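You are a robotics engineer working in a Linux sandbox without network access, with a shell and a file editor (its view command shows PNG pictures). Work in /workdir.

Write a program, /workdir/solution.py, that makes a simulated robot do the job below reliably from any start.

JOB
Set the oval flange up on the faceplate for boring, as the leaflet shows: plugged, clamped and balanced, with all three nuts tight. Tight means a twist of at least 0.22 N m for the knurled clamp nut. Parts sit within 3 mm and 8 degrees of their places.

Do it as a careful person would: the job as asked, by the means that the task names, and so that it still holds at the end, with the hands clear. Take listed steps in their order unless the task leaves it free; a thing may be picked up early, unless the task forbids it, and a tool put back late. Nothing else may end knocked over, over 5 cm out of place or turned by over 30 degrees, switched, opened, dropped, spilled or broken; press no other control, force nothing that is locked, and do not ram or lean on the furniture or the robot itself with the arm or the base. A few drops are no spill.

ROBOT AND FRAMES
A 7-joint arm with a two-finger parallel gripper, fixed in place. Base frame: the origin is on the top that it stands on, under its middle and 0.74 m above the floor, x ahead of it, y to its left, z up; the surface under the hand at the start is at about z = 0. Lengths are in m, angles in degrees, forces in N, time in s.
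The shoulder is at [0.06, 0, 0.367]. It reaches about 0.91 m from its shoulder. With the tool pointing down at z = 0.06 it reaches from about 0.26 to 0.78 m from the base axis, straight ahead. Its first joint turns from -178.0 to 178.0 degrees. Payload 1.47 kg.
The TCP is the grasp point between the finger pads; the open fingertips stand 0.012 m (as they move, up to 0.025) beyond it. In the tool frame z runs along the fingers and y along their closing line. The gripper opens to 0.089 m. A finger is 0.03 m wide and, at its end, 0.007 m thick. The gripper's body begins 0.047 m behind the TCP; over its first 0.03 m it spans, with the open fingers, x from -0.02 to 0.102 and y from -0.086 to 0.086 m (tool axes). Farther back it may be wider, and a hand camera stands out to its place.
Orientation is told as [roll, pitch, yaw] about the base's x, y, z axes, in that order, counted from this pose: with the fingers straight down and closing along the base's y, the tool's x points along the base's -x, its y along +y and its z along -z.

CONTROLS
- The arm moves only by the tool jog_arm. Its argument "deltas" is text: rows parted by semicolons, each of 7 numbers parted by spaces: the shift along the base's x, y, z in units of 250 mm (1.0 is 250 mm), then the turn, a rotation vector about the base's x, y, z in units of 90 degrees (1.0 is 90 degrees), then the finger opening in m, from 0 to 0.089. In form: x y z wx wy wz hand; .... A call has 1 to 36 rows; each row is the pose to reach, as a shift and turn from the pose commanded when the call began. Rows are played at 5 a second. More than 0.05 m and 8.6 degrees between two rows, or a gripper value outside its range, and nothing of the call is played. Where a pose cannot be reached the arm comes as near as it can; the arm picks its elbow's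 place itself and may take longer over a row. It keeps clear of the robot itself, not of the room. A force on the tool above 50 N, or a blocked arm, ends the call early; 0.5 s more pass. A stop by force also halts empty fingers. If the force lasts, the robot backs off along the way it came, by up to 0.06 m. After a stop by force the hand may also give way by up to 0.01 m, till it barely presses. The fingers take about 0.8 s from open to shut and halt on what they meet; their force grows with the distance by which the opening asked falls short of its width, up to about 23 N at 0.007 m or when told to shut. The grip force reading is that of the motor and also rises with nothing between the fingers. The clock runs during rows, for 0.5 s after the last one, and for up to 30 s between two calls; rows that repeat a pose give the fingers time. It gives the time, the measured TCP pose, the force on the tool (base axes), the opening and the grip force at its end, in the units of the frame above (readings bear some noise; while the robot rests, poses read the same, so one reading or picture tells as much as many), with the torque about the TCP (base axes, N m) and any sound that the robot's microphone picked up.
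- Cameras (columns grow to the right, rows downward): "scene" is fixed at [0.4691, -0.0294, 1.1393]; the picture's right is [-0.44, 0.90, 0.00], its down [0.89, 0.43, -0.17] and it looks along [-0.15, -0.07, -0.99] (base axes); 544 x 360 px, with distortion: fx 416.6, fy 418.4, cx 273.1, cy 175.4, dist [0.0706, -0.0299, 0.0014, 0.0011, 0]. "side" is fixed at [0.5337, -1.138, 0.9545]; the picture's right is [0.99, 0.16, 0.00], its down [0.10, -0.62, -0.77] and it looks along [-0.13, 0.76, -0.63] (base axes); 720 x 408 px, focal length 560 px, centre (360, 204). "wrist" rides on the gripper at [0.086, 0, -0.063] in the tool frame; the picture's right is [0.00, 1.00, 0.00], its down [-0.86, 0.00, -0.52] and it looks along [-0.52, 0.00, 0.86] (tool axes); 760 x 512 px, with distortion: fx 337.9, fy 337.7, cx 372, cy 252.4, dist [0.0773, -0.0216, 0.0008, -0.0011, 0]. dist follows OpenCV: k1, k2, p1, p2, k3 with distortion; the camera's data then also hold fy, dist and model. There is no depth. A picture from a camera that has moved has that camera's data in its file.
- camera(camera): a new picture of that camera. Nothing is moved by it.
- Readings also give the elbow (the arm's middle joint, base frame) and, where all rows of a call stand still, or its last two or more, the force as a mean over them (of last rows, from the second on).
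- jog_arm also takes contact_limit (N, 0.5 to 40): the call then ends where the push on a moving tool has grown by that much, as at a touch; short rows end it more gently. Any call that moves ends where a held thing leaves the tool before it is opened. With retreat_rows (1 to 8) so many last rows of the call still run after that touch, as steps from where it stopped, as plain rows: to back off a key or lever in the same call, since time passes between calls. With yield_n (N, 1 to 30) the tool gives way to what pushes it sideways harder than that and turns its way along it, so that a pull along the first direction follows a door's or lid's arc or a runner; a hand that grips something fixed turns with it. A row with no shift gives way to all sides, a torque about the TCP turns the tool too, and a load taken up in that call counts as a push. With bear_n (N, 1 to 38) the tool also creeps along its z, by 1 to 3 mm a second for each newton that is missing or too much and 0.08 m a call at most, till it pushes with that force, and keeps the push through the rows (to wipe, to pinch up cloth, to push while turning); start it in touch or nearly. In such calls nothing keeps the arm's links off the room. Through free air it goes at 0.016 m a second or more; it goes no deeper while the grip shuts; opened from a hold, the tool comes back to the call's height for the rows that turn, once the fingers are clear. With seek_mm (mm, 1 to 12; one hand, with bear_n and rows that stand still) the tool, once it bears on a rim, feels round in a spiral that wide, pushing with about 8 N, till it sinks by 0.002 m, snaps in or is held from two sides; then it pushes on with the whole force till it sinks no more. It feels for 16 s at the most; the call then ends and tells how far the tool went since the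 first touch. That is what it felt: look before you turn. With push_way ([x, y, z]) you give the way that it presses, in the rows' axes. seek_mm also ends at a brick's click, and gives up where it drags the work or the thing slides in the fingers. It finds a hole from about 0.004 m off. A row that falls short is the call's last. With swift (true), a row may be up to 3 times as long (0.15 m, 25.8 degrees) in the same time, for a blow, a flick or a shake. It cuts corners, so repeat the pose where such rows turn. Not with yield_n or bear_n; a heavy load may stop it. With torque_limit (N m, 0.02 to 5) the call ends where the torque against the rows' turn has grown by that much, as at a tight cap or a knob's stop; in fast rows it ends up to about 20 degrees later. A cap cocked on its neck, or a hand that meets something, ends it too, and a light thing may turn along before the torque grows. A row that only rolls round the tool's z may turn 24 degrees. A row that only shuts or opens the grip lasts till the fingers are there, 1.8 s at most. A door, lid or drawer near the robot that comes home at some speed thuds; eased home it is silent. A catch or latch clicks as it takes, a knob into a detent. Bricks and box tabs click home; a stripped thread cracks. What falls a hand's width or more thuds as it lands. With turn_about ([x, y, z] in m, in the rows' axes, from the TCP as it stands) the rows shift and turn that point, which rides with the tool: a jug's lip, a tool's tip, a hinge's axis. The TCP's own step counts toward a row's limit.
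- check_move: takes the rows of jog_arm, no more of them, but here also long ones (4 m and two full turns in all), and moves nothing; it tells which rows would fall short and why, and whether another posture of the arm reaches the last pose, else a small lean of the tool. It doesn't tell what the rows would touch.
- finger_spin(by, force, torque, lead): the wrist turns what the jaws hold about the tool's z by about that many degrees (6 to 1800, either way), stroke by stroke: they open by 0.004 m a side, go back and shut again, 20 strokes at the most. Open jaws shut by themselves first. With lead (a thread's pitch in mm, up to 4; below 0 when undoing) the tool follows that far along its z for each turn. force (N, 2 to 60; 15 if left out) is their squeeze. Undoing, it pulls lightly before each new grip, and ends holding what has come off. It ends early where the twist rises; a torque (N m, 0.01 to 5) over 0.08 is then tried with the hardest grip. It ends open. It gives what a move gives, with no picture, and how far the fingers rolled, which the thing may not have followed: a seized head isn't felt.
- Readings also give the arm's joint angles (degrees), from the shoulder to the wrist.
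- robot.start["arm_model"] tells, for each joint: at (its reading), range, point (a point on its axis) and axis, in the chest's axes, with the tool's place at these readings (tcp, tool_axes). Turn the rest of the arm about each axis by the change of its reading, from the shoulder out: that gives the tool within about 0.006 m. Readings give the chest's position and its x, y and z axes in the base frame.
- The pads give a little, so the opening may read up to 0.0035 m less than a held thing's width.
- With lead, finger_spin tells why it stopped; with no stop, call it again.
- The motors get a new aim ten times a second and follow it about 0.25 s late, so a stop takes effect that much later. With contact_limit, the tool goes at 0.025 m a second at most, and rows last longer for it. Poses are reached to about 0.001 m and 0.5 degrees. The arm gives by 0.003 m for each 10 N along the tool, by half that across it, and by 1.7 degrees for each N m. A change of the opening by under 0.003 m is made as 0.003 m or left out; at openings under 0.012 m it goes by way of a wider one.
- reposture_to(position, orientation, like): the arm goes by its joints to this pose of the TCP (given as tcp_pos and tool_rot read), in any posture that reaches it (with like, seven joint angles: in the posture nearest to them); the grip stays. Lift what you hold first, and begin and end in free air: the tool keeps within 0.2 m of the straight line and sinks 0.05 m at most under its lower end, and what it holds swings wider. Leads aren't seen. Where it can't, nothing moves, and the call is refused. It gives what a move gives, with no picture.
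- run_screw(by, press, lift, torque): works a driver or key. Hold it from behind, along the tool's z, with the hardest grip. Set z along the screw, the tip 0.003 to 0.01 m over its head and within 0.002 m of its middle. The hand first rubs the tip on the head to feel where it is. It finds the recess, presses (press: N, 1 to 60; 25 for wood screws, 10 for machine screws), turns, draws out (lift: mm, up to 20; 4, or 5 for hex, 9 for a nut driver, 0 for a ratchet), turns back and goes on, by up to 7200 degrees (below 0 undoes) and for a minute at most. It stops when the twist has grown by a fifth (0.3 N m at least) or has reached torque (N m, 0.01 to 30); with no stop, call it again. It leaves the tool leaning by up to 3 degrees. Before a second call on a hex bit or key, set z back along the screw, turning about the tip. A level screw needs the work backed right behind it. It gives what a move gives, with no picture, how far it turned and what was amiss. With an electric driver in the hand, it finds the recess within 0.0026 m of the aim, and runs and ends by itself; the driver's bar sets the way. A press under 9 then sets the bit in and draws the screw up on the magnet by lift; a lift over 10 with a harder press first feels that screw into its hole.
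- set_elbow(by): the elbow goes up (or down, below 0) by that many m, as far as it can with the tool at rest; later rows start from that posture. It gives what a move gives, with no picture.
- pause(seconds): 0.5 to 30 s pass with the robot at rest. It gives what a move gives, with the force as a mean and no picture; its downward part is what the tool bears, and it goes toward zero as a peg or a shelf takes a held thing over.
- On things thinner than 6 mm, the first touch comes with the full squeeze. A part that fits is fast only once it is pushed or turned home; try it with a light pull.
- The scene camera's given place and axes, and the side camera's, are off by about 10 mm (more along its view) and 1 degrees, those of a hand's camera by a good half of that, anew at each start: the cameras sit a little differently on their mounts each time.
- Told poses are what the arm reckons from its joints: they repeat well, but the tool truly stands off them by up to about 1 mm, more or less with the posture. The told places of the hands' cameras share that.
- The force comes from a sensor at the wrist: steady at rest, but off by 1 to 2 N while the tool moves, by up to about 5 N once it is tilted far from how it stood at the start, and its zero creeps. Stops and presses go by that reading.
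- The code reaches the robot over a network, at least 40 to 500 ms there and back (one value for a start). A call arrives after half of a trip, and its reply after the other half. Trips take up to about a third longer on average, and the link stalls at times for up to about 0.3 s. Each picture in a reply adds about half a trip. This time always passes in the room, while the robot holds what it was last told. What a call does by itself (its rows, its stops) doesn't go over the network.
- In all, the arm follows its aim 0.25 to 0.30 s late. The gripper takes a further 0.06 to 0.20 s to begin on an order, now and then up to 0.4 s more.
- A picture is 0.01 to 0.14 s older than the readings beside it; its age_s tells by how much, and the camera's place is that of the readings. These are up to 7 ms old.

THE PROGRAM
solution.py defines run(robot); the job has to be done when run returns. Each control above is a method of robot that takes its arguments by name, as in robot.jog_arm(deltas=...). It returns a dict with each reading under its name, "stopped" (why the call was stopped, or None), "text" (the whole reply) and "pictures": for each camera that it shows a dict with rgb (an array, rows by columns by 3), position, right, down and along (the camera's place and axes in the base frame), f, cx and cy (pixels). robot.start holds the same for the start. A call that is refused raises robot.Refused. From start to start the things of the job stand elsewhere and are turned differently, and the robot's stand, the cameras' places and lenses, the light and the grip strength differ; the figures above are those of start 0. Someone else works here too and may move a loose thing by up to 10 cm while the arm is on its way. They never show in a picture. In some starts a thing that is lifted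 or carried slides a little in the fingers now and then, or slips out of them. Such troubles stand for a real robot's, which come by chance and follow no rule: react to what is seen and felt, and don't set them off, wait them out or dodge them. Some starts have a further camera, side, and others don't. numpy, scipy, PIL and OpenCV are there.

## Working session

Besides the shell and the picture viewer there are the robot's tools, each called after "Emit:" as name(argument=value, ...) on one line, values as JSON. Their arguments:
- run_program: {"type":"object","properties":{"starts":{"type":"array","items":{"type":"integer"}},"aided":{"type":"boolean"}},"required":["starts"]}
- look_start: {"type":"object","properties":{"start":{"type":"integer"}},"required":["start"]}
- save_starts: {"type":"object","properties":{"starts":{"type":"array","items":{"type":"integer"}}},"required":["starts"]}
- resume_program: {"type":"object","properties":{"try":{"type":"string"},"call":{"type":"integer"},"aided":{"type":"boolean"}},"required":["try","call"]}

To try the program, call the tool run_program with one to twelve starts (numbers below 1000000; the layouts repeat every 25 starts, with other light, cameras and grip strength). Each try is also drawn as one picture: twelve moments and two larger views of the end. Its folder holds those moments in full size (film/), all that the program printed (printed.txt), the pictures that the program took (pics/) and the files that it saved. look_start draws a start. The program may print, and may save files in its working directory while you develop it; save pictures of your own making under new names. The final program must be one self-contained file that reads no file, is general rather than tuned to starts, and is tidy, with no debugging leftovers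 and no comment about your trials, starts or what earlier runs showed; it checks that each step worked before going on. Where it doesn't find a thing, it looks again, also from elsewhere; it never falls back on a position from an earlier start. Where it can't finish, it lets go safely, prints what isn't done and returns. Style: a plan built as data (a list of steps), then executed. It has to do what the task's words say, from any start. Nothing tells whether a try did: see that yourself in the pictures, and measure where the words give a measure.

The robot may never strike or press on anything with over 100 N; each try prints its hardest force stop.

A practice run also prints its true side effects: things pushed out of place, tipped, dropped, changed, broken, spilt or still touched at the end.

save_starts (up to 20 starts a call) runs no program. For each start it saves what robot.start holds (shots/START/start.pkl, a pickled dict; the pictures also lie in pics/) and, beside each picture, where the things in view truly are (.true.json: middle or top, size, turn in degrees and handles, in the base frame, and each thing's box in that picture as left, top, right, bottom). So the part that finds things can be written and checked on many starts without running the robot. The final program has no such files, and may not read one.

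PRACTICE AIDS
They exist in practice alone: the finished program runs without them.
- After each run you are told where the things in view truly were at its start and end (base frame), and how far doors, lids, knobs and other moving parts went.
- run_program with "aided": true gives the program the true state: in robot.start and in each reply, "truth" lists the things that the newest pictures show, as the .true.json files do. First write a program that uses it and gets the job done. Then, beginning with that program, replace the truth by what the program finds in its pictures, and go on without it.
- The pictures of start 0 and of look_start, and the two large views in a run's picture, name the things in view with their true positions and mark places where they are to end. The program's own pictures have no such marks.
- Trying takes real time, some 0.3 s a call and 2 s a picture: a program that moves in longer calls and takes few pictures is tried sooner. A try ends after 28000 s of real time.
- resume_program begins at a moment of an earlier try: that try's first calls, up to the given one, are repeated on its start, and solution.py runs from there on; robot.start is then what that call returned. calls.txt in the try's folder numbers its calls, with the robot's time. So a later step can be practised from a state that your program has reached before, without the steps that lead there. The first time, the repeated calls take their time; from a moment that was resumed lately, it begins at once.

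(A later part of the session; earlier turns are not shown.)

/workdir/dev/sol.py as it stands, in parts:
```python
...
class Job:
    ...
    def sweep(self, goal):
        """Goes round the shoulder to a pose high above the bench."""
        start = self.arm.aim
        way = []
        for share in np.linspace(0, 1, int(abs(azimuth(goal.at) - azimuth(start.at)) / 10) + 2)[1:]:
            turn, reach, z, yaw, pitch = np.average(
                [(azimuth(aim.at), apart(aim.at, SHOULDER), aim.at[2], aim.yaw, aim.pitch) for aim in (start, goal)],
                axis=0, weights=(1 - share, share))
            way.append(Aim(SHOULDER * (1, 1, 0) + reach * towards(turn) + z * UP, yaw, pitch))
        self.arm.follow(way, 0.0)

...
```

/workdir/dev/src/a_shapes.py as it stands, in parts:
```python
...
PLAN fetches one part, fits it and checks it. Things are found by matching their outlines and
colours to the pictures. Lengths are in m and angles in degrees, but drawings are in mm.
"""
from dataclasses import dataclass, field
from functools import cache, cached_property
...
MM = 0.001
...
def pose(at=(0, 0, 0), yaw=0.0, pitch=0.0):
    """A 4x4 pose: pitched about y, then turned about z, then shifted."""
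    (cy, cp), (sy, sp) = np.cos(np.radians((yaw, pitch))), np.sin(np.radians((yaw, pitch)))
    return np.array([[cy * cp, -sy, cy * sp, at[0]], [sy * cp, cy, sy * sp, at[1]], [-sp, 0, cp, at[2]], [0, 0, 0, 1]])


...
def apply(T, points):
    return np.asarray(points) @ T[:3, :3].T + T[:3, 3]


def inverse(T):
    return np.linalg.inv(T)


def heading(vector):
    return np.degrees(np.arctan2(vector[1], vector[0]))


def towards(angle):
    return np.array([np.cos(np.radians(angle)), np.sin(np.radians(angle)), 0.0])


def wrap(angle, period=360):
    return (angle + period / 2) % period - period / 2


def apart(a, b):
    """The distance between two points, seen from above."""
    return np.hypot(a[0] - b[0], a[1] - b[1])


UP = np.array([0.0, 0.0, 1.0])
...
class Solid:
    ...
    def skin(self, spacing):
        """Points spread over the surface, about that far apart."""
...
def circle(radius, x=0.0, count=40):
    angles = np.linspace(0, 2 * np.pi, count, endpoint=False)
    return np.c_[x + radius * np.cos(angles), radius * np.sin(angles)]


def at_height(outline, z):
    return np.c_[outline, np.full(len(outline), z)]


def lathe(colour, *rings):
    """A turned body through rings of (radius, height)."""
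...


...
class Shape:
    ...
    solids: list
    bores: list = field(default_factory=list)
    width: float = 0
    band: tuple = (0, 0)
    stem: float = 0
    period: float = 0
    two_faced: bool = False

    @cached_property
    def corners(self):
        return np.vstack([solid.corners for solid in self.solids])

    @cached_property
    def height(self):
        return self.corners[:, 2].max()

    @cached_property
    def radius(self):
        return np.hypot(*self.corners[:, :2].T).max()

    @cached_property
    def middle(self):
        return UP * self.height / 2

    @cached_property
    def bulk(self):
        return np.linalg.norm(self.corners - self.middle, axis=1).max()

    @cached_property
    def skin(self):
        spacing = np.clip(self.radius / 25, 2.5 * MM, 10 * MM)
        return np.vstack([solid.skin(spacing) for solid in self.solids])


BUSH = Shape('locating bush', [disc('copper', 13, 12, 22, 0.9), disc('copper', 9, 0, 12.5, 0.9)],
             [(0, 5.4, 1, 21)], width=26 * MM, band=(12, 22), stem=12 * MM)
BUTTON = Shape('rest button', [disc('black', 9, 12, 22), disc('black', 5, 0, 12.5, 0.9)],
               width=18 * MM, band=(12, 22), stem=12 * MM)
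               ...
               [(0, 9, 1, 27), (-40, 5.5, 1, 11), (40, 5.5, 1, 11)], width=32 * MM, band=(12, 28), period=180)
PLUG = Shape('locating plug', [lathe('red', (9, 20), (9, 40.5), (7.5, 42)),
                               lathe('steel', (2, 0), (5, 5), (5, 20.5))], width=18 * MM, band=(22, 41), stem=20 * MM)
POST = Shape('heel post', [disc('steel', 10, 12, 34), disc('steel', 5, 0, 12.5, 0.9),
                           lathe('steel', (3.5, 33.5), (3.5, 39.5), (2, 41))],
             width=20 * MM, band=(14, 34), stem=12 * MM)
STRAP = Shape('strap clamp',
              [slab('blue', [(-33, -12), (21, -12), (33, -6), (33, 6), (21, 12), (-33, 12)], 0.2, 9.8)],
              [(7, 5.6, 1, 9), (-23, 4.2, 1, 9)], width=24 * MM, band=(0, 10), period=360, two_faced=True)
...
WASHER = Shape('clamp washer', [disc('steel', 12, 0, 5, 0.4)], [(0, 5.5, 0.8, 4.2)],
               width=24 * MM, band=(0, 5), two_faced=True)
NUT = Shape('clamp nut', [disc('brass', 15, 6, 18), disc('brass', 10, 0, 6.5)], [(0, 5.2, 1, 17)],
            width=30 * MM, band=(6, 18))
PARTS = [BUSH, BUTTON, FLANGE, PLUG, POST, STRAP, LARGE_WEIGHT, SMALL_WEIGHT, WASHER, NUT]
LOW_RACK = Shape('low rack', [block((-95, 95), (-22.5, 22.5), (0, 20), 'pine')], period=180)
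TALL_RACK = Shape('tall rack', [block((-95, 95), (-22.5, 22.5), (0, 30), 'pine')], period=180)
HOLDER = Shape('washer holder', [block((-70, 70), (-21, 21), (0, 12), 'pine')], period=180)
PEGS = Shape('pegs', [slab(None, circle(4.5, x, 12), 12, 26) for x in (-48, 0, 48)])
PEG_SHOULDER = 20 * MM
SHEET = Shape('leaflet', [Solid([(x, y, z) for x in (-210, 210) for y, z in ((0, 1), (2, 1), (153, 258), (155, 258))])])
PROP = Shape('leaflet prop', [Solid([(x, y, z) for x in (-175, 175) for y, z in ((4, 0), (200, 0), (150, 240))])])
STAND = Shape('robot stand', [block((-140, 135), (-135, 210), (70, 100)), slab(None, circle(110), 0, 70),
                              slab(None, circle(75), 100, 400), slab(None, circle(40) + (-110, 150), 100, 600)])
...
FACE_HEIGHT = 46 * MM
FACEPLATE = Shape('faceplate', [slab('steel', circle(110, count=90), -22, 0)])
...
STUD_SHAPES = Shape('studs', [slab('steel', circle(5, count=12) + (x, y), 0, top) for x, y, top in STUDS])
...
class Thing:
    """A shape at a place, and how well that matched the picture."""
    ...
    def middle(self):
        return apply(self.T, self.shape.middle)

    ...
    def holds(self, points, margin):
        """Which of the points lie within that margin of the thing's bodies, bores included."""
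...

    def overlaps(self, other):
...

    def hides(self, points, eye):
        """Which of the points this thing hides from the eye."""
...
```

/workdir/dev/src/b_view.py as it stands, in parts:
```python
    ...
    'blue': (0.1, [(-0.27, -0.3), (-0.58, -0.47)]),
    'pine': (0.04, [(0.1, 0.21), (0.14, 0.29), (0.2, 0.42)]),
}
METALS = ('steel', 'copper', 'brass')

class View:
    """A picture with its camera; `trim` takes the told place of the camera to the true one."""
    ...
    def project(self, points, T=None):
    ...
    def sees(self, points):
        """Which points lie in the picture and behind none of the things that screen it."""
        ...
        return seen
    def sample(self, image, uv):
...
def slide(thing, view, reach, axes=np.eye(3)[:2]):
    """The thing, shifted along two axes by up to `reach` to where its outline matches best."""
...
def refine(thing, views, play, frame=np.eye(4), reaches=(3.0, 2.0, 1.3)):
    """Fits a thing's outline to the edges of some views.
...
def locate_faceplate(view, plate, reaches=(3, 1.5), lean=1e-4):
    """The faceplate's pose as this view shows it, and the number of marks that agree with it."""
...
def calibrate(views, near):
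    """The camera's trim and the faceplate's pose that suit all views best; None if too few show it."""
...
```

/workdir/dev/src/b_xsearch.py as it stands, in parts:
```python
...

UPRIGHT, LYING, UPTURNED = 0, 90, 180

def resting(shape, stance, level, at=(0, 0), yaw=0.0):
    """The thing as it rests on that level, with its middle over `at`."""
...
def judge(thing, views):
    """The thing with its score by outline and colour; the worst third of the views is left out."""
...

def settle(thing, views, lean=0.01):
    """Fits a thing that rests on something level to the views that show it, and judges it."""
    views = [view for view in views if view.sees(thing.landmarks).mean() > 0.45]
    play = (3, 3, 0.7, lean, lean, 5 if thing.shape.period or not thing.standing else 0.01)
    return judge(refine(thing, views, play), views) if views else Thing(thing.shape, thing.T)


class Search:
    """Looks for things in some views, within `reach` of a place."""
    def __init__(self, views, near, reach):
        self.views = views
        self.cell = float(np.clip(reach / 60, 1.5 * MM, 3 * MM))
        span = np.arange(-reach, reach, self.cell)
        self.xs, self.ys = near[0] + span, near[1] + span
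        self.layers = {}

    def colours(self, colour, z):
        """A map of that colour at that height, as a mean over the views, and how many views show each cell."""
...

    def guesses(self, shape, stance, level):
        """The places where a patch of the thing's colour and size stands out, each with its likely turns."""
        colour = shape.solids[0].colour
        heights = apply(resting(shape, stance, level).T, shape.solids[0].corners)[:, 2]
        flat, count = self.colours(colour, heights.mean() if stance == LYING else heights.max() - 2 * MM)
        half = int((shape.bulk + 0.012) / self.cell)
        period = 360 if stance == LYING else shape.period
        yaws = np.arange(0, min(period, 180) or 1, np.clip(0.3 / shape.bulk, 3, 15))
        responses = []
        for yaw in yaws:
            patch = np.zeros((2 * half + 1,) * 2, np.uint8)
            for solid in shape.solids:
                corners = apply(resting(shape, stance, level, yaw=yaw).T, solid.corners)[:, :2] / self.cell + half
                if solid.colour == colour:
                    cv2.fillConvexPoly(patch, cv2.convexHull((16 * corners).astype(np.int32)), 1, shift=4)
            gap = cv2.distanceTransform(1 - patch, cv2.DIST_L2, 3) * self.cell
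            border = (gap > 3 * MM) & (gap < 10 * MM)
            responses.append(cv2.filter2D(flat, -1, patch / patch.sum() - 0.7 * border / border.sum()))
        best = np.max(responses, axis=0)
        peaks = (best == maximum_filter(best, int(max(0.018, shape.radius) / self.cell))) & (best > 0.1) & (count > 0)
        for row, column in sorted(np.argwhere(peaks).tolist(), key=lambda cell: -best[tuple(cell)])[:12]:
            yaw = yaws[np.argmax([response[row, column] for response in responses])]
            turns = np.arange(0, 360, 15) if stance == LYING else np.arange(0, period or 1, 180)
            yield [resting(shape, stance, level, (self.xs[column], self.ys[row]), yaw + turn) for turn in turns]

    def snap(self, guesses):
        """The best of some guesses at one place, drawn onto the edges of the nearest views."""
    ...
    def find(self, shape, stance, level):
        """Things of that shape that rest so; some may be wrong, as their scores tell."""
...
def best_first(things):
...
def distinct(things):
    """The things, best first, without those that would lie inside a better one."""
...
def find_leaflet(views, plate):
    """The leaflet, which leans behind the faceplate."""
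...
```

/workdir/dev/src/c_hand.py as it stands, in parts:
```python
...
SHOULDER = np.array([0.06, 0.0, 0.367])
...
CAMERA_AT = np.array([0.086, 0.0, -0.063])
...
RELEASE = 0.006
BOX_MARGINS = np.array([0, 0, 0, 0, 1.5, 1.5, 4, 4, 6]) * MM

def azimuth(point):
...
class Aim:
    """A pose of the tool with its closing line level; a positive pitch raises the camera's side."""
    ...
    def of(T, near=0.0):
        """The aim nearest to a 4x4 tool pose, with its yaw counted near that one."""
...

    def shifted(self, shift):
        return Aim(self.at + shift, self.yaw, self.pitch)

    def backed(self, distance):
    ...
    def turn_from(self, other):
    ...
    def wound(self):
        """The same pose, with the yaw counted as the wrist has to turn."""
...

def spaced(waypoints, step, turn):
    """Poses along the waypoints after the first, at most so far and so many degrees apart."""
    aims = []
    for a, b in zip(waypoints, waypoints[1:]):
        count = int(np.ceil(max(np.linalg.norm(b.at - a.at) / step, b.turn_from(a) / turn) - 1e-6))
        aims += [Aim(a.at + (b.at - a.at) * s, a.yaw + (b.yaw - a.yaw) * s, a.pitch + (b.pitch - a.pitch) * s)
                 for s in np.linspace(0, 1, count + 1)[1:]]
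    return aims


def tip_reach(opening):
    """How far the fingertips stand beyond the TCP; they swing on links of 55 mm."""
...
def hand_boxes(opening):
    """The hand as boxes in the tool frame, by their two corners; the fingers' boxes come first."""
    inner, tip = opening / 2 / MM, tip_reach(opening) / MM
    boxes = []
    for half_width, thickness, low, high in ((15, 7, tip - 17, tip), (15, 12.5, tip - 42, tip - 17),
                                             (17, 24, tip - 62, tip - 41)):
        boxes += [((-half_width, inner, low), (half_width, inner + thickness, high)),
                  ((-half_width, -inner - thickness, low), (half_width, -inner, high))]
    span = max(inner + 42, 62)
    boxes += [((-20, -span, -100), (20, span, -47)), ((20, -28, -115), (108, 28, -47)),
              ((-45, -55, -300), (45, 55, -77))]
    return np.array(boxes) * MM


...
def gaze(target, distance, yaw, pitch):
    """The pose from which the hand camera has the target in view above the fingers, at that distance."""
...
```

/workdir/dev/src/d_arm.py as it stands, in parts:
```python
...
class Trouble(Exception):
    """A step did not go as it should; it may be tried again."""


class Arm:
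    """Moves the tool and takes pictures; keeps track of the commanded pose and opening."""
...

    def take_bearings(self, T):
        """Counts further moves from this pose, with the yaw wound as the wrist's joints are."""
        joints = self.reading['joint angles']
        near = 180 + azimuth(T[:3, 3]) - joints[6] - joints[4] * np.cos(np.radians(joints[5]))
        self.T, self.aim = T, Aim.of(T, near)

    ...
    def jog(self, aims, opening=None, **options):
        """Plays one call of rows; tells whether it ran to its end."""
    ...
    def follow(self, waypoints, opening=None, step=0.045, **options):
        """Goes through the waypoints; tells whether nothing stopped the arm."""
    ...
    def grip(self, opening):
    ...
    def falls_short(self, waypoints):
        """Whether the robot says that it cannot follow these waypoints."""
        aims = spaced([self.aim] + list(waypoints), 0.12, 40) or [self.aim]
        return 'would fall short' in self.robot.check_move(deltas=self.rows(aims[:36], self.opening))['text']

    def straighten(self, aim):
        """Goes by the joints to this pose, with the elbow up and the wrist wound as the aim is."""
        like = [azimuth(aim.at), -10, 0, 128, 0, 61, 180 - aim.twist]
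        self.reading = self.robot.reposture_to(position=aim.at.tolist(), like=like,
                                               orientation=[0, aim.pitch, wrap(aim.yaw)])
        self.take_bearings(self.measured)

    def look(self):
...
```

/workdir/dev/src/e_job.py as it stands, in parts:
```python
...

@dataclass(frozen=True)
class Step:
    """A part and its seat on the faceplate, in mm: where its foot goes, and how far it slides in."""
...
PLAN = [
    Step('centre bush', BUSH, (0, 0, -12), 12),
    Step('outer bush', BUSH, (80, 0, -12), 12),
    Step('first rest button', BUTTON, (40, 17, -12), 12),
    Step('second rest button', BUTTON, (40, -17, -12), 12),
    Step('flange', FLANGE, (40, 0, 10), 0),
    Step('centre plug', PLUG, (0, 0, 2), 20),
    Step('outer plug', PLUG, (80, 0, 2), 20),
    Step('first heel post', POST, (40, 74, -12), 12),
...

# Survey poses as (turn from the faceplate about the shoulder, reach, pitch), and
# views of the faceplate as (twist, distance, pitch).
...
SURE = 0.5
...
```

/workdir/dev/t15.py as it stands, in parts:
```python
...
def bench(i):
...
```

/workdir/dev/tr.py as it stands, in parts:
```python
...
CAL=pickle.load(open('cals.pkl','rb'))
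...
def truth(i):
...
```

```bash
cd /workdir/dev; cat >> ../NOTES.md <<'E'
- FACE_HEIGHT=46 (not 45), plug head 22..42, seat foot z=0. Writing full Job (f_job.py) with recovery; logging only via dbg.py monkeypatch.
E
python - <<'E'
s=open('src/a_shapes.py').read()
s=s.replace("lathe('red', (9, 20), (9, 40.5), (7.5, 42))","lathe('red', (9, 22.3), (9, 40.5), (7.5, 42))").replace("(5, 20.5))], width=18 * MM, band=(22, 41), stem=20 * MM)","(5, 22.8))], width=18 * MM, band=(22, 42), stem=22 * MM)")
s=s.replace("band=(14, 34)","band=(12, 34)").replace("np.clip(self.radius / 25, 2.5 * MM, 10 * MM)","np.clip(self.radius / 35, 2.5 * MM, 8 * MM)")
open('src/a_shapes.py','w').write(s)
s=open('src/b_view.py').read()
s=s.replace("""(0.2, 0.42)]),
""","""(0.2, 0.42)]),
    'bench': (0.06, [(0.14, 0.12), (0.23, 0.26)]),
""")
open('src/b_view.py','w').write(s)
s=open('src/b_xsearch.py').read()
s=s.replace("UPRIGHT, LYING, UPTURNED = 0, 90, 180","# The ways a part can rest, as the tilt of its axis; a leaning one lies on its head and the tip of its stem.\nUPRIGHT, LEANING, LYING, UPTURNED = 0, 72, 90, 180")
s=s.replace('''        flat, count = self.colours(colour, heights.mean() if stance == LYING else heights.max() - 2 * MM)''','''        fallen = stance in (LEANING, LYING)
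        flat, count = self.colours(colour, heights.mean() if fallen else heights.max() - 2 * MM)''')
s=s.replace("period = 360 if stance == LYING else shape.period","period = 360 if fallen else shape.period").replace("np.arange(0, 360, 15) if stance == LYING else","np.arange(0, 360, 15) if fallen else")
s=s.replace('''def settle(thing, views, lean=0.01):''','''def settle(thing, views):''').replace('''    play = (3, 3, 0.7, lean, lean, 5 if thing.shape.period or not thing.standing else 0.01)
''','''    lean = 0.01 if abs(thing.T[2, 2]) > 0.9999 else 2
    play = (3, 3, 0.5, lean, lean, 6 if thing.shape.period or not thing.standing else 0.01)
''')
open('src/b_xsearch.py','w').write(s)

s=open('src/c_hand.py').read()
i=s.index('    @cached_property\n    def wrist'); j=s.index('    def shifted')
s=s[:i]+'''    @cached_property
    def wrist(self):
        """The middle of the arm's wrist, which is set off from the tool's axis towards the shoulder."""
        axis = self.T[:3, 2]
        back = self.at - 0.247 * axis
        side = SHOULDER + 0.25 * UP - back
        side -= (side @ axis) * axis
        return back + 0.076 * side / np.linalg.norm(side)

    @cached_property
    def stretch(self):
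        return np.linalg.norm(self.wrist - SHOULDER)

    @property
    def in_reach(self):
        return 0.15 < self.stretch < 0.644 and apart(self.wrist, SHOULDER) > 0.12

    @property
    def cost(self):
        """A cost that grows with the lean, and towards the limits of the reach and of the wrist's turn."""
        spare = min(self.twist, 360 - self.twist) - abs(self.pitch * np.sin(np.radians(self.twist)))
        if not self.in_reach or spare < 15:
            return np.inf
        return (3 * np.exp((self.stretch - 0.644) / 0.015) + 3 * np.exp((0.15 - self.stretch) / 0.04)
                + 6 * np.exp(-spare / 25) + (self.pitch / 35) ** 2)

'''+s[j:]
s=s.replace("((20, -28, -115), (108, 28, -47))","((20, -40, -115), (108, 40, -47))")
s=s.replace("BOX_MARGINS = np.array([0, 0, 0, 0, 1.5, 1.5, 4, 4, 6]) * MM","BOX_MARGINS = np.array([0, 0, 0, 0, 1, 1, 3, 3, 5]) * MM")
open('src/c_hand.py','w').write(s)
E
cat > src/c_room.py <<'E'
def carried(held, aim):
    """A thing that is given in the tool's frame, at this pose of the tool."""
    return Thing(held.shape, aim.T @ held.T, held.score)


def in_hand(thing, aim):
    return Thing(thing.shape, inverse(aim.T) @ thing.T, thing.score)


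class Room:
    """The things around the hand, as obstacles and as screens."""

    def __init__(self, things):
        self.things = things
        self.points = np.vstack([thing.skin for thing in things]).astype(np.float32)
        self.tree = cKDTree(self.points)
        self.leaflet = cKDTree(np.vstack([thing.skin for thing in things if thing.shape is SHEET] + [-UP]))

    def clearance(self, aim, opening):
        """The least gap around the hand, up to 1 cm. It counts threefold ahead of the tips, which feel their way."""
        boxes = hand_boxes(round(opening, 4))
        centres, halves = boxes.mean(1), (boxes[:, 1] - boxes[:, 0]) / 2
        axes = aim.T[:3, :3].astype(np.float32)
        gaps = centres @ axes[2] + aim.at[2] - halves @ abs(axes[2])
        gaps[:2] *= 3
        local = self.points[self.points @ axes[:, 2] < aim.at @ axes[:, 2] + 0.036] @ axes - aim.at @ axes
        for group in (slice(0, 6), slice(6, 9)):
            near = local[((local > boxes[group, 0].min(0) - 0.015) & (local < boxes[group, 1].max(0) + 0.015)).all(1)]
            if len(near):
                outside = np.maximum(abs(near[:, None] - centres[group]) - halves[group], 0)
                outside[:, :2, 2] *= 3 if group.start == 0 else 1
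                gaps[group] = np.minimum(gaps[group], np.sqrt((outside * outside).sum(2).min(0)))
        forearm = aim.wrist + np.outer((0, 0.2, 0.4), SHOULDER + 0.15 * UP - aim.wrist)
        return min((gaps - BOX_MARGINS).min(), self.leaflet.query(forearm, distance_upper_bound=0.1)[0].min() - 0.08, 0.01)

    def gap(self, thing):
        """The least gap between a thing and the obstacles, up to 1 cm."""
        return min(self.tree.query(thing.skin[::2], distance_upper_bound=0.01)[0].min(), 0.01)

    def hidden(self, points, aim):
        """The share of the points that the hand camera cannot see from this pose of the tool."""
        eye = apply(aim.T, CAMERA_AT)
        return np.any([thing.hides(points, eye) for thing in self.things], axis=0).mean()

    def passes(self, aims, opening, held, margin):
        """Whether the hand, with what it holds, keeps that margin and its reach at all these poses."""
        return all(aim.in_reach and self.clearance(aim, opening) >= margin
                   and (held is None or self.gap(carried(held, aim)) >= margin) for aim in aims)

    def route(self, start, goal, opening, held):
        """The lowest clear way between two poses in free air, or None."""
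        count = int(max(np.linalg.norm(goal.at - start.at) / 0.035, goal.turn_from(start) / 7)) + 2
        shares = np.linspace(0, 1, count + 1)
        turns, radii, slope, twists, pitches = np.linspace(
            *[(azimuth(end.at), apart(end.at, SHOULDER), end.at[2], end.yaw - azimuth(end.at), end.pitch)
              for end in (start, goal)], count + 1).T
        bow = np.minimum(1, 3 * np.minimum(shares, 1 - shares))
        tracks = [np.linspace(start.at, goal.at, count + 1)]
        tracks += [SHOULDER + np.array([r * towards(turn) for r, turn in zip(reach, turns)])
                   for reach in (radii, radii + (0.36 - radii) * bow)]
        margin = 0.8 * min(min(self.clearance(end, opening), self.gap(carried(held, end)) if held else 1)
                           for end in (start, goal))
        for height, lean, rise, track in product((0, 0.13, 0.16, 0.2, 0.26, 0.34), (1, 1 - bow), (1, bow), tracks):
            places = np.c_[track[:, :2], slope + rise * np.maximum(height - slope, 0)]
            way = [Aim(at, azimuth(at) + twist, pitch) for at, twist, pitch in zip(places, twists, pitches * lean)]
            way = spaced([start] + way + [goal], 0.044, 8) or [goal]
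            probes = way[::-3] + spaced([start] + way, 0.02, 8)
            if min(apart(at, SHOULDER) for at in places) > 0.09 and self.passes(probes, opening, held, max(margin, 0)):
                return way
        return None

    def vantages(self, target, count):
        """Poses from which the hand camera sees the bench around a place, each from another side."""
        around = target + at_height(circle(0.05, count=8), 0.012)
        aims = [gaze(target, distance, azimuth(target) + twist, pitch) for distance, twist, pitch in
                product((0.26, 0.33), range(60, 301, 30), (-20, -5, 10, 25, 40))]
        costs = {aim: aim.cost - (aim.pitch / 35) ** 2 + ((aim.pitch - 15) / 30) ** 2 + 4 * aim.at[2]
                 + 4 * self.hidden(around, aim) for aim in aims if aim.at[2] > 0.14 and self.passes([aim], 0, None, 0.009)}
        chosen = []
        for aim in sorted(costs, key=costs.get):
            eye = apply(aim.T, CAMERA_AT)
            if len(chosen) < count and all(apart(eye, apply(other.T, CAMERA_AT)) > 0.09 for other in chosen):
                chosen.append(aim)
        return sorted(chosen, key=lambda aim: aim.twist)


# ---------------------------------------------------------------- grasps

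PITCHES = (0, 10, -10, 20, -20, 30, -30, 40, 50, 60, 70)
APPROACH = 0.085
ABOVE = 0.012


@dataclass
class Seat:
    """Where a part is to go, and how far it slides straight down to get there.

    On the bench it may face any way. A nut on its stud has to lie on the tool's axis.
    """
    thing: Thing
    slides: float
    on_bench: bool = False

    @property
    def hover(self):
        return UP * (self.slides + ABOVE)

    def poses(self, held):
        """The poses of the tool, its closing line level, that put the held part on the seat."""
        shape, T = self.thing.shape, self.thing.T
        if shape is NUT and not self.on_bench and (held.T[2, 2] > -0.9985 or abs(held.middle[0]) > 2 * MM):
            return []
        flips = [np.eye(4), pose(UP * shape.height, 180, 180)][:1 + shape.two_faced]
        turns = np.arange(0, 360, 15 if self.on_bench or not shape.period else shape.period)
        aims = []
        for flip in flips:
            tool = flip @ inverse(held.T)
            spins = [0] if shape.period else [side - heading(tool[:3, 1]) for side in (90, 270)[:2 - self.thing.upright]]
            for spin, turn in product(spins, turns):
                there = pose(self.thing.middle, turn) @ pose(-self.thing.middle) @ T @ pose(yaw=spin) @ tool
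                aim = Aim.of(there)
                if abs(there[2, 1]) < 0.1 and -50 < aim.pitch < 75:
                    aims.append(aim.wound())
        return aims


def squeeze_cost(gap):
    return np.inf if gap < 0.7 * MM else max(0, 5 * MM / gap - 1)


def placing(room, seat, held, yaw):
    """The cheapest clear way to seat the held part: its cost, the tool's pose, and how far above that it lets go."""
    best = (np.inf, None, 0)
    opening = held.shape.width + RELEASE
    guided = seat.slides > 0.01 and not seat.on_bench and held.shape is not NUT
    options = [(aim.cost + abs(aim.yaw - yaw) / 300 + 500 * drop, aim, drop)
               for aim, drop in product(seat.poses(held), (0, 3 * MM, 5 * MM) if guided else (0,))]
    for cost, aim, drop in sorted(options, key=lambda option: option[0]):
        if cost > best[0] - 0.3 or cost == np.inf:
            break
        low = aim.shifted(UP * drop)
        cost += squeeze_cost(room.clearance(low, opening))
        free = [low.shifted(seat.hover * share) for share in (0.3, 0.6, 1)] + [low.backed(0.03), low.backed(0.06)]
        if cost < best[0] and room.passes(free, opening, None, 0.7 * MM):
            best = (cost, aim, drop)
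    return best


@cache
def grips(band, slant):
    """Places for the middle of a part's band on the pads, as (cost, across, depth from the fingertips).

    `slant` is the angle between the part's axis and the fingers.
    """
    length = band[1] - band[0]
    along, across = np.outer(towards(slant)[:2], np.linspace(-0.5, 0.5, 21) * length)
    usual = max(length / 2 - 1.5, 3.5)
    options = []
    for offset, depth in product((0, 5, -5, 9, -9), (usual, usual - 2.5, usual + 3)):
        touch = ((abs(offset + across) < 14) & (along < depth)).mean() * length
        if touch > 3.4:
            options.append((1.5 * (min(length, 10) / touch) ** 2 + (offset / 7) ** 2 + 0.15 * abs(depth - usual) + 1.5 / depth,
                            offset * MM, depth * MM))
    return options


def grasps(thing):
    """The poses of the tool in which the fingers close on the thing, each with a cost; cheapest first."""
    shape = thing.shape
    centre = apply(thing.T, UP * np.mean(shape.band) * MM)
    if shape is STRAP or not thing.standing:
        yaws = heading(thing.T[:3, 0 if thing.standing else 2]) + np.array([0, 180])
    else:
        yaws = np.arange(0, 360, 10)
    options = []
    for yaw, pitch in product(yaws, PITCHES):
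        axes = Aim(centre, yaw, pitch).T[:3, :3]
        plain = Aim(centre - axes[:, 2] * tip_reach(shape.width), yaw, pitch).wound()
        axis, strain = axes.T @ thing.T[:3, 2], plain.cost
        options += [(cost + strain, plain, axes @ (-offset, 0, depth))
                    for cost, offset, depth in grips(shape.band, round(heading((axis[2], axis[0])))) if strain < np.inf]
    for cost, plain, shift in sorted(options, key=lambda option: option[0]):
        yield cost, plain.shifted(shift)


def way_out(room, thing, aim):
    """Waypoints that lift the thing off what it stands in, and then clear: up, back, or from under an overhang."""
    held, foot = in_hand(thing, aim), thing.skin[:, 2].min()
    core = apply(thing.T, (7 * MM * (thing.shape is STRAP), 0, 0))
    inside = room.points[np.hypot(*(room.points - core)[:, :2].T) < 6 * MM, 2]
    free = aim.shifted(UP * (np.max(inside[inside < foot + 0.055], initial=foot) - foot + 4 * MM))
    ways = [[free, free.shifted(UP * 0.05)], [free, free.backed(0.05), free.backed(0.05).shifted(UP * 0.025)],
            [free, free.backed(APPROACH)]]
    for turn in range(0, 360, 45):
        aside = free.shifted(0.014 * towards(aim.yaw + turn))
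        ways.append([free, aside, aside.shifted(UP * 0.05)])
    best = (MM, None)
    for way in ways:
        aims = spaced(way, 0.01, 10)
        if room.passes([free] + aims, thing.shape.width, None, 0.5 * MM):
            gap = min(room.gap(carried(held, step)) for step in aims)
            best = max(best, (gap, way), key=lambda option: option[0])
        if best[0] > 3.5 * MM:
            break
    return best[1]


@dataclass
class Grasp:
    """A way to take a thing: the tool's pose and opening, and the way out."""
    cost: float
    thing: Thing
    aim: Aim
    opening: float
    way_out: list

    @property
    def hover(self):
        return self.aim.backed(0.045 / np.cos(np.radians(min(abs(self.aim.pitch), 45))))


def plan_grasp(room, thing, seat, limit, shunned):
    """The best way below a cost limit to take the thing so that it can go on the seat, or None."""
    best, placings, width = None, {}, thing.shape.width
    for cost, aim in grasps(thing):
        if cost > limit:
            break
        if any(aim.turn_from(other) < 15 and apart(aim.at, other.at) < 0.03 for other in shunned):
            continue
        held = in_hand(thing, aim)
        key = (*(held.T[:3, 3] / MM).round(), *(50 * held.T[:3, 2]).round(), *(50 * held.T[:3, 0] * bool(thing.shape.period)).round())
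        if placings.get(key, 0) + cost > limit:
            continue
        tight, opening = min((squeeze_cost(room.clearance(aim, width + slack)) + extra, width + slack)
                             for slack, extra in ((0.012, 0), (0.006, 1)))
        if cost + tight > limit:
            continue
        if key not in placings:
            placings[key] = placing(room, seat, held, aim.yaw)[0]
        grasp = Grasp(cost + tight + placings[key], thing, aim, opening, [])
        if grasp.cost < limit:
            grasp.cost += 8 * room.hidden(apply(thing.T, thing.shape.solids[0].corners[::10]), grasp.hover) ** 2
        if (grasp.cost < limit and room.passes([aim], width, None, 0.7 * MM)
                and room.passes(spaced([aim, aim.backed(APPROACH)], 0.02, 10), opening, None, 0.7 * MM)):
            grasp.way_out = way_out(room, thing, aim)
            if grasp.way_out:
                best, limit = grasp, grasp.cost - 0.5
    return best


E
python - <<'E'
s=open('/workdir/dev/src/c_hand.py').read()
s=s.replace("@dataclass(frozen=True)\nclass Aim","@dataclass(frozen=True, eq=False)\nclass Aim")
open('/workdir/dev/src/c_hand.py','w').write(s)
s=open('/workdir/dev/src/e_job.py').read()
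s=s.replace("PLUG, (0, 0, 2), 20","PLUG, (0, 0, 0), 22").replace("PLUG, (80, 0, 2), 20","PLUG, (80, 0, 0), 22")
s=s[:s.index('# Survey poses as')]+'''SURE, LIKELY = 0.62, 0.45


class Bench:
    """What is known to be where."""

    def __init__(self, plate, views):
        self.plate = plate
        sheet = find_leaflet(views, plate)
        self.furniture = [Thing(FACEPLATE, plate), Thing(STUD_SHAPES, plate), Thing(STAND, np.eye(4)),
                          sheet, Thing(PROP, sheet.T)]
        self.loose, self.fitted = [], {}
        for view in views:
            view.screens += self.furniture
        search = Search(views, plate[:3, 3], 0.62)
        racks = [rack for shape in (LOW_RACK, TALL_RACK, HOLDER) for rack in search.find(shape, UPRIGHT, 0)]
        racks = [rack for rack in distinct(racks) if rack.score > 0.35]
        self.furniture += racks + [Thing(PEGS, rack.T) for rack in racks if rack.shape is HOLDER]
        self.bare = search.plain_places('bench')
        for view in views:
            view.screens += racks
        self.update(search)

    @property
    def fixed(self):
        return self.furniture + list(self.fitted.values())

    def room(self, without=None):
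        return Room([thing for thing in self.fixed + self.loose if thing is not without])

    def seat(self, step):
        return Seat(Thing(step.shape, self.plate @ pose(np.array(step.at) * MM, step.yaw)), step.slides * MM)

    def spare_seat(self, shape, stance, near):
        """A free spot on the bench, in easy reach, where a part can be put down to be taken anew."""
        gaps = self.room().tree.query(self.bare + UP * 0.03)[0]
        costs = [max(0, 0.08 - gap) * 40 + abs(apart(at, SHOULDER) - 0.43) * 5 + apart(at, near)
                 for at, gap in zip(self.bare, gaps)]
        return Seat(resting(shape, stance, 0, self.bare[np.argmin(costs)]), 0.04, on_bench=True)

    def wanted(self, shape):
        return sum(step.shape is shape and step not in self.fitted for step in PLAN)

    def lacking(self, score=LIKELY):
        """The kinds of part of which too few are known with that score."""
        return [shape for shape in PARTS
                if sum(thing.shape is shape and thing.score > score for thing in self.loose) < self.wanted(shape)]

    def footings(self, shape, usual):
        """The ways a part may rest, as (stance, level, what it rests on); either the usual ones or the rest."""
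        tops = [(thing.skin[:, 2].max(), thing) for thing in self.furniture
                if thing.shape in (LOW_RACK, TALL_RACK, HOLDER, FACEPLATE)]
        if usual:
            return ([(UPRIGHT, 0, None)]
                    + [(UPRIGHT, PEG_SHOULDER, thing) for _, thing in tops if thing.shape is HOLDER and shape is WASHER]
                    + [(UPRIGHT, top - shape.stem, thing) for top, thing in tops if thing.shape is not HOLDER and shape.stem])
        stances = [UPRIGHT] + [UPTURNED, LYING] * (shape.band[0] > 0 and not shape.period) + [LEANING] * (shape in (BUSH, BUTTON, PLUG))
        return [(stance, top, thing) for stance, (top, thing) in product(stances, [(0, None)] + tops)][1:]

    def update(self, search):
        """Checks the parts that these views should show, and looks for those that are lacking."""
        self.loose = [settle(search.snap([thing]), search.views) if search.covers(thing) else thing for thing in self.loose]
        for usual in (True, False):
            found = list(self.loose)
            for shape in self.lacking(SURE):
                for stance, level, support in self.footings(shape, usual):
                    if support is None:
                        found += search.find(shape, stance, level)
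                    elif search.covers(support, 0.2):
                        found += [thing for thing in search.part(support).find(shape, stance, level)
                                  if support.holds(np.r_[thing.middle[:2], support.middle[2]][None], 0)[0]]
            found = distinct(thing for thing in found if thing.score > LIKELY
                             and not any(thing.overlaps(other) for other in self.fitted.values()))
            self.loose = [thing for shape in PARTS for thing in [t for t in found if t.shape is shape][:self.wanted(shape)]]
'''
open('/workdir/dev/src/e_job.py','w').write(s)
s=open('/workdir/dev/src/b_xsearch.py').read()
s=s.replace('''        self.views = views
        self.cell''','''        self.views, self.near, self.reach = views, near, reach
        self.cell''').replace('''        self.layers = {}

''','''        self.layers, self.parts = {}, {}

    def covers(self, thing, share=0.8):
        """Whether the thing is within reach, and some view shows that share of it."""
        return (apart(thing.middle, self.near) < 1.4 * self.reach + thing.shape.radius
                and any(view.sees(thing.landmarks).mean() > share for view in self.views))

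    def part(self, support):
        """The search on and around one thing."""
        if support not in self.parts:
            self.parts[support] = Search(self.views, support.middle, support.shape.radius + 0.02)
        return self.parts[support]

''').replace('''    def guesses(self''','''    def plain_places(self, colour):
        """Places on the bench top that have nothing but that colour around them."""
        plain = cv2.blur(self.colours(colour, 0)[0], (int(0.1 / self.cell),) * 2)[::6, ::6]
        rows, columns = np.nonzero(plain > 0.8 * plain.max())
        return at_height(np.c_[self.xs[6 * columns], self.ys[6 * rows]], 0)

    def guesses(self''')
open('/workdir/dev/src/b_xsearch.py','w').write(s)
E
cat > src/f_job.py <<'E'


# Survey poses as (turn from the faceplate about the shoulder, reach, pitch); views of the faceplate as
# (twist, distance, pitch); and places around the faceplate to look at when a part is still missing.
SURVEY = ((75, 0.36, 5), (42, 0.5, 25), (5, 0.54, 25), (-32, 0.54, 25), (-35, 0.36, 0), (22, 0.36, 0))
GAZES = ((180, 0.27, 22), (60, 0.25, 0), (180, 0.2, -8), (300, 0.25, 0))
NOOKS = ((-0.42, 0.26), (-0.24, 0.26), (-0.38, 0.02), (-0.22, -0.16), (-0.08, 0.13), (0.04, -0.19), (0.28, -0.14),
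         (0.16, 0.08), (0.34, 0.22))
HIGH = 0.34
TRIES = 9
TWIST = 0.35


class Job:
    """Carries out the steps of the plan."""

    def __init__(self, robot):
        self.robot = robot
        self.arm = Arm(robot)
        self.bench = None
        self.held = None
        self.shunned = []

    # -------------------------------------------------------- moving and looking

    def sweep(self, goal):
        """Goes round the shoulder to a pose high above the bench."""
        ends = [(azimuth(aim.at), apart(aim.at, SHOULDER), aim.at[2], aim.yaw, aim.pitch) for aim in (self.arm.aim, goal)]
        way = np.linspace(*ends, int(abs(ends[1][0] - ends[0][0]) / 10) + 2)[1:]
        self.arm.follow([overhead(turn, reach, z, yaw, pitch) for turn, reach, z, yaw, pitch in way], 0.0)

    def way_to(self, goal, opening=0.0):
        way = self.bench.room().route(self.arm.aim, goal, max(opening, self.arm.width), self.held)
        if way is None:
            raise Trouble('there is no clear way')
        return way

    def go(self, way, opening=None, **options):
        arrived = self.arm.follow(way, opening, **options)
        self.mind_hold()
        if not arrived:
            raise Trouble('the arm stopped on its way')

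    def mind_hold(self):
        if self.held and not self.arm.holds(self.held.shape):
            name, self.held = self.held.shape.name, None
            raise Trouble(f'the {name} has left the fingers', lost=self.arm.aim.at)

    def look(self, without=None):
        view = self.arm.look()
        view.screens += [thing for thing in self.bench.fixed if thing is not without]
        return view

    def look_at(self, places, count):
        """Views of these places, each from that many sides."""
        views = []
        for aim in [aim for place in places for aim in self.bench.room().vantages(place, count)]:
            with suppress(Trouble):
                way = self.way_to(aim)
                if not self.arm.falls_short(way):
                    self.go(way, 0.0)
                    views.append(self.look())
        return views

    def back_off(self):
        """Draws the hand out of whatever it is among."""
        aim = self.arm.aim
        if aim.at[2] < 0.2:
            self.arm.follow([aim.shifted(UP * 0.05) if self.held else aim.backed(0.06)], step=0.02)

    def straighten(self):
        """Gives the arm its plain posture, high above the bench."""
        aim = self.arm.aim
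        goal = overhead(azimuth(aim.at), 0.4, HIGH, azimuth(aim.at) + np.clip(aim.yaw - azimuth(aim.at), 90, 270))
        self.arm.follow(self.bench.room().route(aim, goal, self.arm.width, self.held) or [aim.shifted(UP * 0.1)])
        if self.arm.aim.at[2] > HIGH - 0.05:
            self.arm.straighten(goal)

    # -------------------------------------------------------- surveying

    def spot_faceplate(self):
        """The faceplate's rough pose, from the first pictures or else from further ones."""
        best = (0, None)
        for picture in self.robot.start['pictures'].values():
            if best[0] < 0.7:
                best = max(best, spot_faceplate(View(picture)), key=lambda spot: spot[0])
        for turn in (0, -50, 50, 100, -100):
            if best[0] < 0.7:
                self.sweep(overhead(turn, 0.4, HIGH, turn + 180, 10))
                views = (self.arm.look(), View(self.robot.camera(camera='scene')['pictures']['scene']))
                best = max(best, *map(spot_faceplate, views), key=lambda spot: spot[0])
        if best[0] < 0.55:
            raise GiveUp('the faceplate is nowhere to be seen')
        return best[1]

    def survey(self):
        """Calibrates the hand camera on the faceplate, and charts the bench."""
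        arm = self.arm
        arm.follow([Aim(np.r_[arm.aim.at[:2], max(HIGH, arm.aim.at[2])], arm.aim.yaw)], 0.0)
        arm.straighten(Aim(arm.aim.at, azimuth(arm.aim.at) + 180))
        rough, views, calibration = self.spot_faceplate(), [], None
        for skew in (0, 12, -12):
            way = azimuth(rough[:3, 3]) + skew
            aims = [overhead(way + turn, reach, HIGH, way + turn + 180, pitch) for turn, reach, pitch in SURVEY]
            for aim in aims + [gaze(rough[:3, 3], distance, way + twist, pitch) for twist, distance, pitch in GAZES]:
                self.sweep(aim)
                views.append(arm.look())
            calibration = calibrate(views, rough)
            if calibration:
                break
            self.sweep(aims[-1])
        else:
            raise GiveUp('the marks on the faceplate cannot be made out')
        arm.trim, plate = calibration
        ring = apply(plate, at_height(circle(0.07), MM))
        for view in views:
            view.T = view.told @ arm.trim
        arm.neutral = np.median(np.vstack([view.sample(view.chroma, view.project(ring))[view.sees(ring)] for view in views]), 0)
        for view in views:
            view.neutral = arm.neutral
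        self.bench = Bench(plate, views)
        if self.bench.lacking():
            self.comb(2)

    def comb(self, sides):
        """Looks into all corners of the bench, until no part is lacking."""
        for nook in sorted(apply(self.bench.plate, at_height(np.array(NOOKS), -FACE_HEIGHT)), key=azimuth, reverse=True):
            if self.bench.lacking():
                self.search(nook, sides)

    def search(self, place, sides=3):
        views = self.look_at([place], sides)
        if views:
            self.bench.update(Search(views, place, 0.2))

    # -------------------------------------------------------- taking a part

    def choose(self, step):
        """The best grasp of a part for this step; if none suits its seat, one from which it can be put down better."""
        best, limit = None, 30
        things = [thing for thing in self.bench.loose if thing.shape is step.shape]
        for stance, extra in ((None, 0), (UPRIGHT, 8), (LYING, 14)):
            for thing in things:
                if limit > extra + 2 and (stance != LYING or thing.T[2, 2] < -0.5):
                    seat = self.bench.seat(step) if stance is None else self.bench.spare_seat(step.shape, stance, thing.middle)
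                    grasp = plan_grasp(self.bench.room(thing), thing, seat, limit - extra, self.shunned)
                    if grasp:
                        best, limit = grasp, grasp.cost + extra - 2
        return best

    def approach(self, step):
        """Brings the open hand over a part for this step, by a way that the arm can follow."""
        for _ in range(12):
            grasp = self.choose(step)
            if grasp is None:
                break
            self.shunned.append(grasp.aim)
            with suppress(Trouble):
                way = self.way_to(grasp.aim.backed(APPROACH), grasp.opening) + [grasp.hover]
                if not self.arm.falls_short(way + [grasp.aim]):
                    self.go(way, grasp.opening)
                    return grasp
        self.shunned = []
        raise Trouble(f'no {step.shape.name} can be reached')

    def recognise(self, thing):
        """The thing as a close view shows it, whichever end is up; None if it is not there."""
        view = self.look()
        view.screens += [other for other in self.bench.loose if other is not thing]
        seen = settle(slide(thing, view, 0.005), [view])
        if thing.standing and not (thing.shape.two_faced or thing.shape.period):
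            other = resting(thing.shape, UPTURNED * thing.upright, thing.skin[:, 2].min(), thing.middle)
            other = settle(slide(other, view, 0.008), [view])
            seen = other if other.score > seen.score + 0.05 else seen
        return seen if seen.score > LIKELY else None

    def fetch(self, step):
        arm, loose = self.arm, self.bench.loose
        grasp = self.approach(step)
        seen = self.recognise(grasp.thing)
        loose.remove(grasp.thing)
        if seen is None:
            raise Trouble(f'the {step.shape.name} is not where it was', lost=grasp.thing.middle)
        if seen.upright != grasp.thing.upright or apart(seen.middle, grasp.thing.middle) > 4 * MM:
            loose.append(seen)
            self.shunned.pop()
            raise Trouble(f'the {step.shape.name} does not lie as it seemed to')
        turn = wrap(heading(seen.T[:3, 1]) - heading(grasp.thing.T[:3, 1])) * bool(step.shape.period or not seen.standing)
        move = pose(np.r_[seen.middle[:2], 0], turn) @ pose(-np.r_[grasp.thing.middle[:2], 0])
        aim, *way = (Aim.of(move @ aim.T, aim.yaw) for aim in [grasp.aim] + grasp.way_out)
        arm.follow([aim.backed(0.035), aim], contact_limit=5)
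        if np.linalg.norm(arm.aim.at - aim.at) < 2.5 * MM:
            arm.grip(0.0)
        if not arm.holds(step.shape) or arm.opening > 0:
            arm.grip(grasp.opening)
            raise Trouble(f'the fingers missed the {step.shape.name}', lost=seen.middle)
        self.held = in_hand(Thing(step.shape, move @ grasp.thing.T), arm.aim)
        self.shunned = []
        self.go(way, step=0.02)

    # -------------------------------------------------------- putting it in place

    def measure_hold(self, view):
        """Sees how the part sits in the fingers, in which it may have slid or turned."""
        aim, thing = self.arm.aim, carried(self.held, self.arm.aim)
        level = pose(yaw=aim.yaw)
        ahead, aside = level[:3, :2].T
        guesses = [thing]
        for tilt, axis in product((0, -10, 10, -20, 20), (UP, ahead)):
            tilted = pose(aim.at, aim.yaw, tilt) @ inverse(pose(aim.at, aim.yaw)) @ thing.T
            guesses.append(slide(Thing(thing.shape, tilted), view, 0.01, np.array([axis, aside * 0.15])))
        same, *others = (refine(guess, [view], (1, 0.8, 1.5, 0.3, 3, 1.5), level)
                         for guess in guesses[:1] + best_first(guesses[1:])[:3])
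        best = max(others, key=score_of)
        seen = best if best.score > same.score + 0.06 else same
        if seen.score > 0.35:
            self.held = in_hand(seen, aim)

    def line_up(self, seat):
        """Brings the held part over the seat; gives the tool's pose for letting go, or None if the hold does not suit."""
        arm, room = self.arm, self.bench.room()
        for _ in range(3):
            _, aim, drop = placing(room, seat, self.held, arm.aim.yaw)
            if aim is None:
                return None
            way = self.way_to(aim.shifted(seat.hover))
            if arm.falls_short(way + [aim]):
                return None
            self.go(way)
            view = self.look()
            self.measure_hold(view)
            better = min(seat.poses(self.held), key=aim.turn_from, default=None)
            if better and better.turn_from(aim) < 3 and np.linalg.norm(better.at - aim.at) < 3 * MM:
                view.screens.append(carried(self.held, arm.aim))
                plate, count = locate_faceplate(view, self.bench.plate)
                shift = apply(plate @ inverse(self.bench.plate), seat.thing.middle) - seat.thing.middle
                trusted = count > 70 and np.linalg.norm(shift) < 2.5 * MM and not seat.on_bench
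                return better.shifted(shift * (1, 1, 0) * trusted + UP * drop)
        return None

    def lower(self, aim, seat):
        """Lowers the held part until it touches; tells how far above that pose the tool stays."""
        self.arm.follow([aim.shifted(seat.hover * 0.95), aim.shifted(-UP * 2 * MM)], contact_limit=6)
        self.mind_hold()
        return self.arm.aim.at[2] - aim.at[2]

    def feel_in(self, aim):
        """Feels for the hole with a light push; tells how far above that pose the tool stays."""
        self.arm.jog([self.arm.aim] * 4, bear_n=10, seek_mm=3, push_way=[0, 0, -1])
        self.mind_hold()
        return self.arm.aim.at[2] - aim.at[2]

    def let_go(self):
        shape, self.held = self.held.shape, None
        self.arm.grip(shape.width + RELEASE)
        self.arm.follow([self.arm.aim.backed(0.06)], step=0.025)

    def put_down(self):
        """Puts the held part on a free spot of the bench, upright if the hold allows."""
        for stance in (UPRIGHT, LYING):
            seat = self.bench.spare_seat(self.held.shape, stance, self.arm.aim.at)
            aim = self.line_up(seat)
            if aim:
                self.lower(aim, seat)
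                thing = carried(self.held, self.arm.aim)
                self.let_go()
                yaw = heading(thing.T[:3, 1]) - 90 if stance == UPRIGHT else heading(thing.T[:3, 2])
                self.bench.loose.append(resting(thing.shape, stance, 0, thing.middle, yaw))
                self.bench.loose[-1].score = SURE
                return
        raise Trouble('the part cannot be put down')

    def screw_down(self):
        """Turns the nut down its stud until the twist rises; tells whether it did."""
        arm = self.arm
        for _ in range(5):
            arm.spin(by=1800, lead=1.5, torque=TWIST)
            if arm.reading['stopped']:
                return 'nothing' not in arm.reading['stopped']
        return False

    def fit(self, step):
        """Puts the held part on its seat; tells whether it has been let go there."""
        seat = self.bench.seat(step)
        aim = self.line_up(seat)
        if aim is None:
            self.put_down()
            return False
        left = self.lower(aim, seat)
        if step.shape is NUT:
            if left > seat.slides - 0.5 * MM:
                self.feel_in(aim)
            tight = self.screw_down()
            self.let_go()
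            if not tight:
                raise Trouble('the nut does not come tight', lost=seat.thing.middle)
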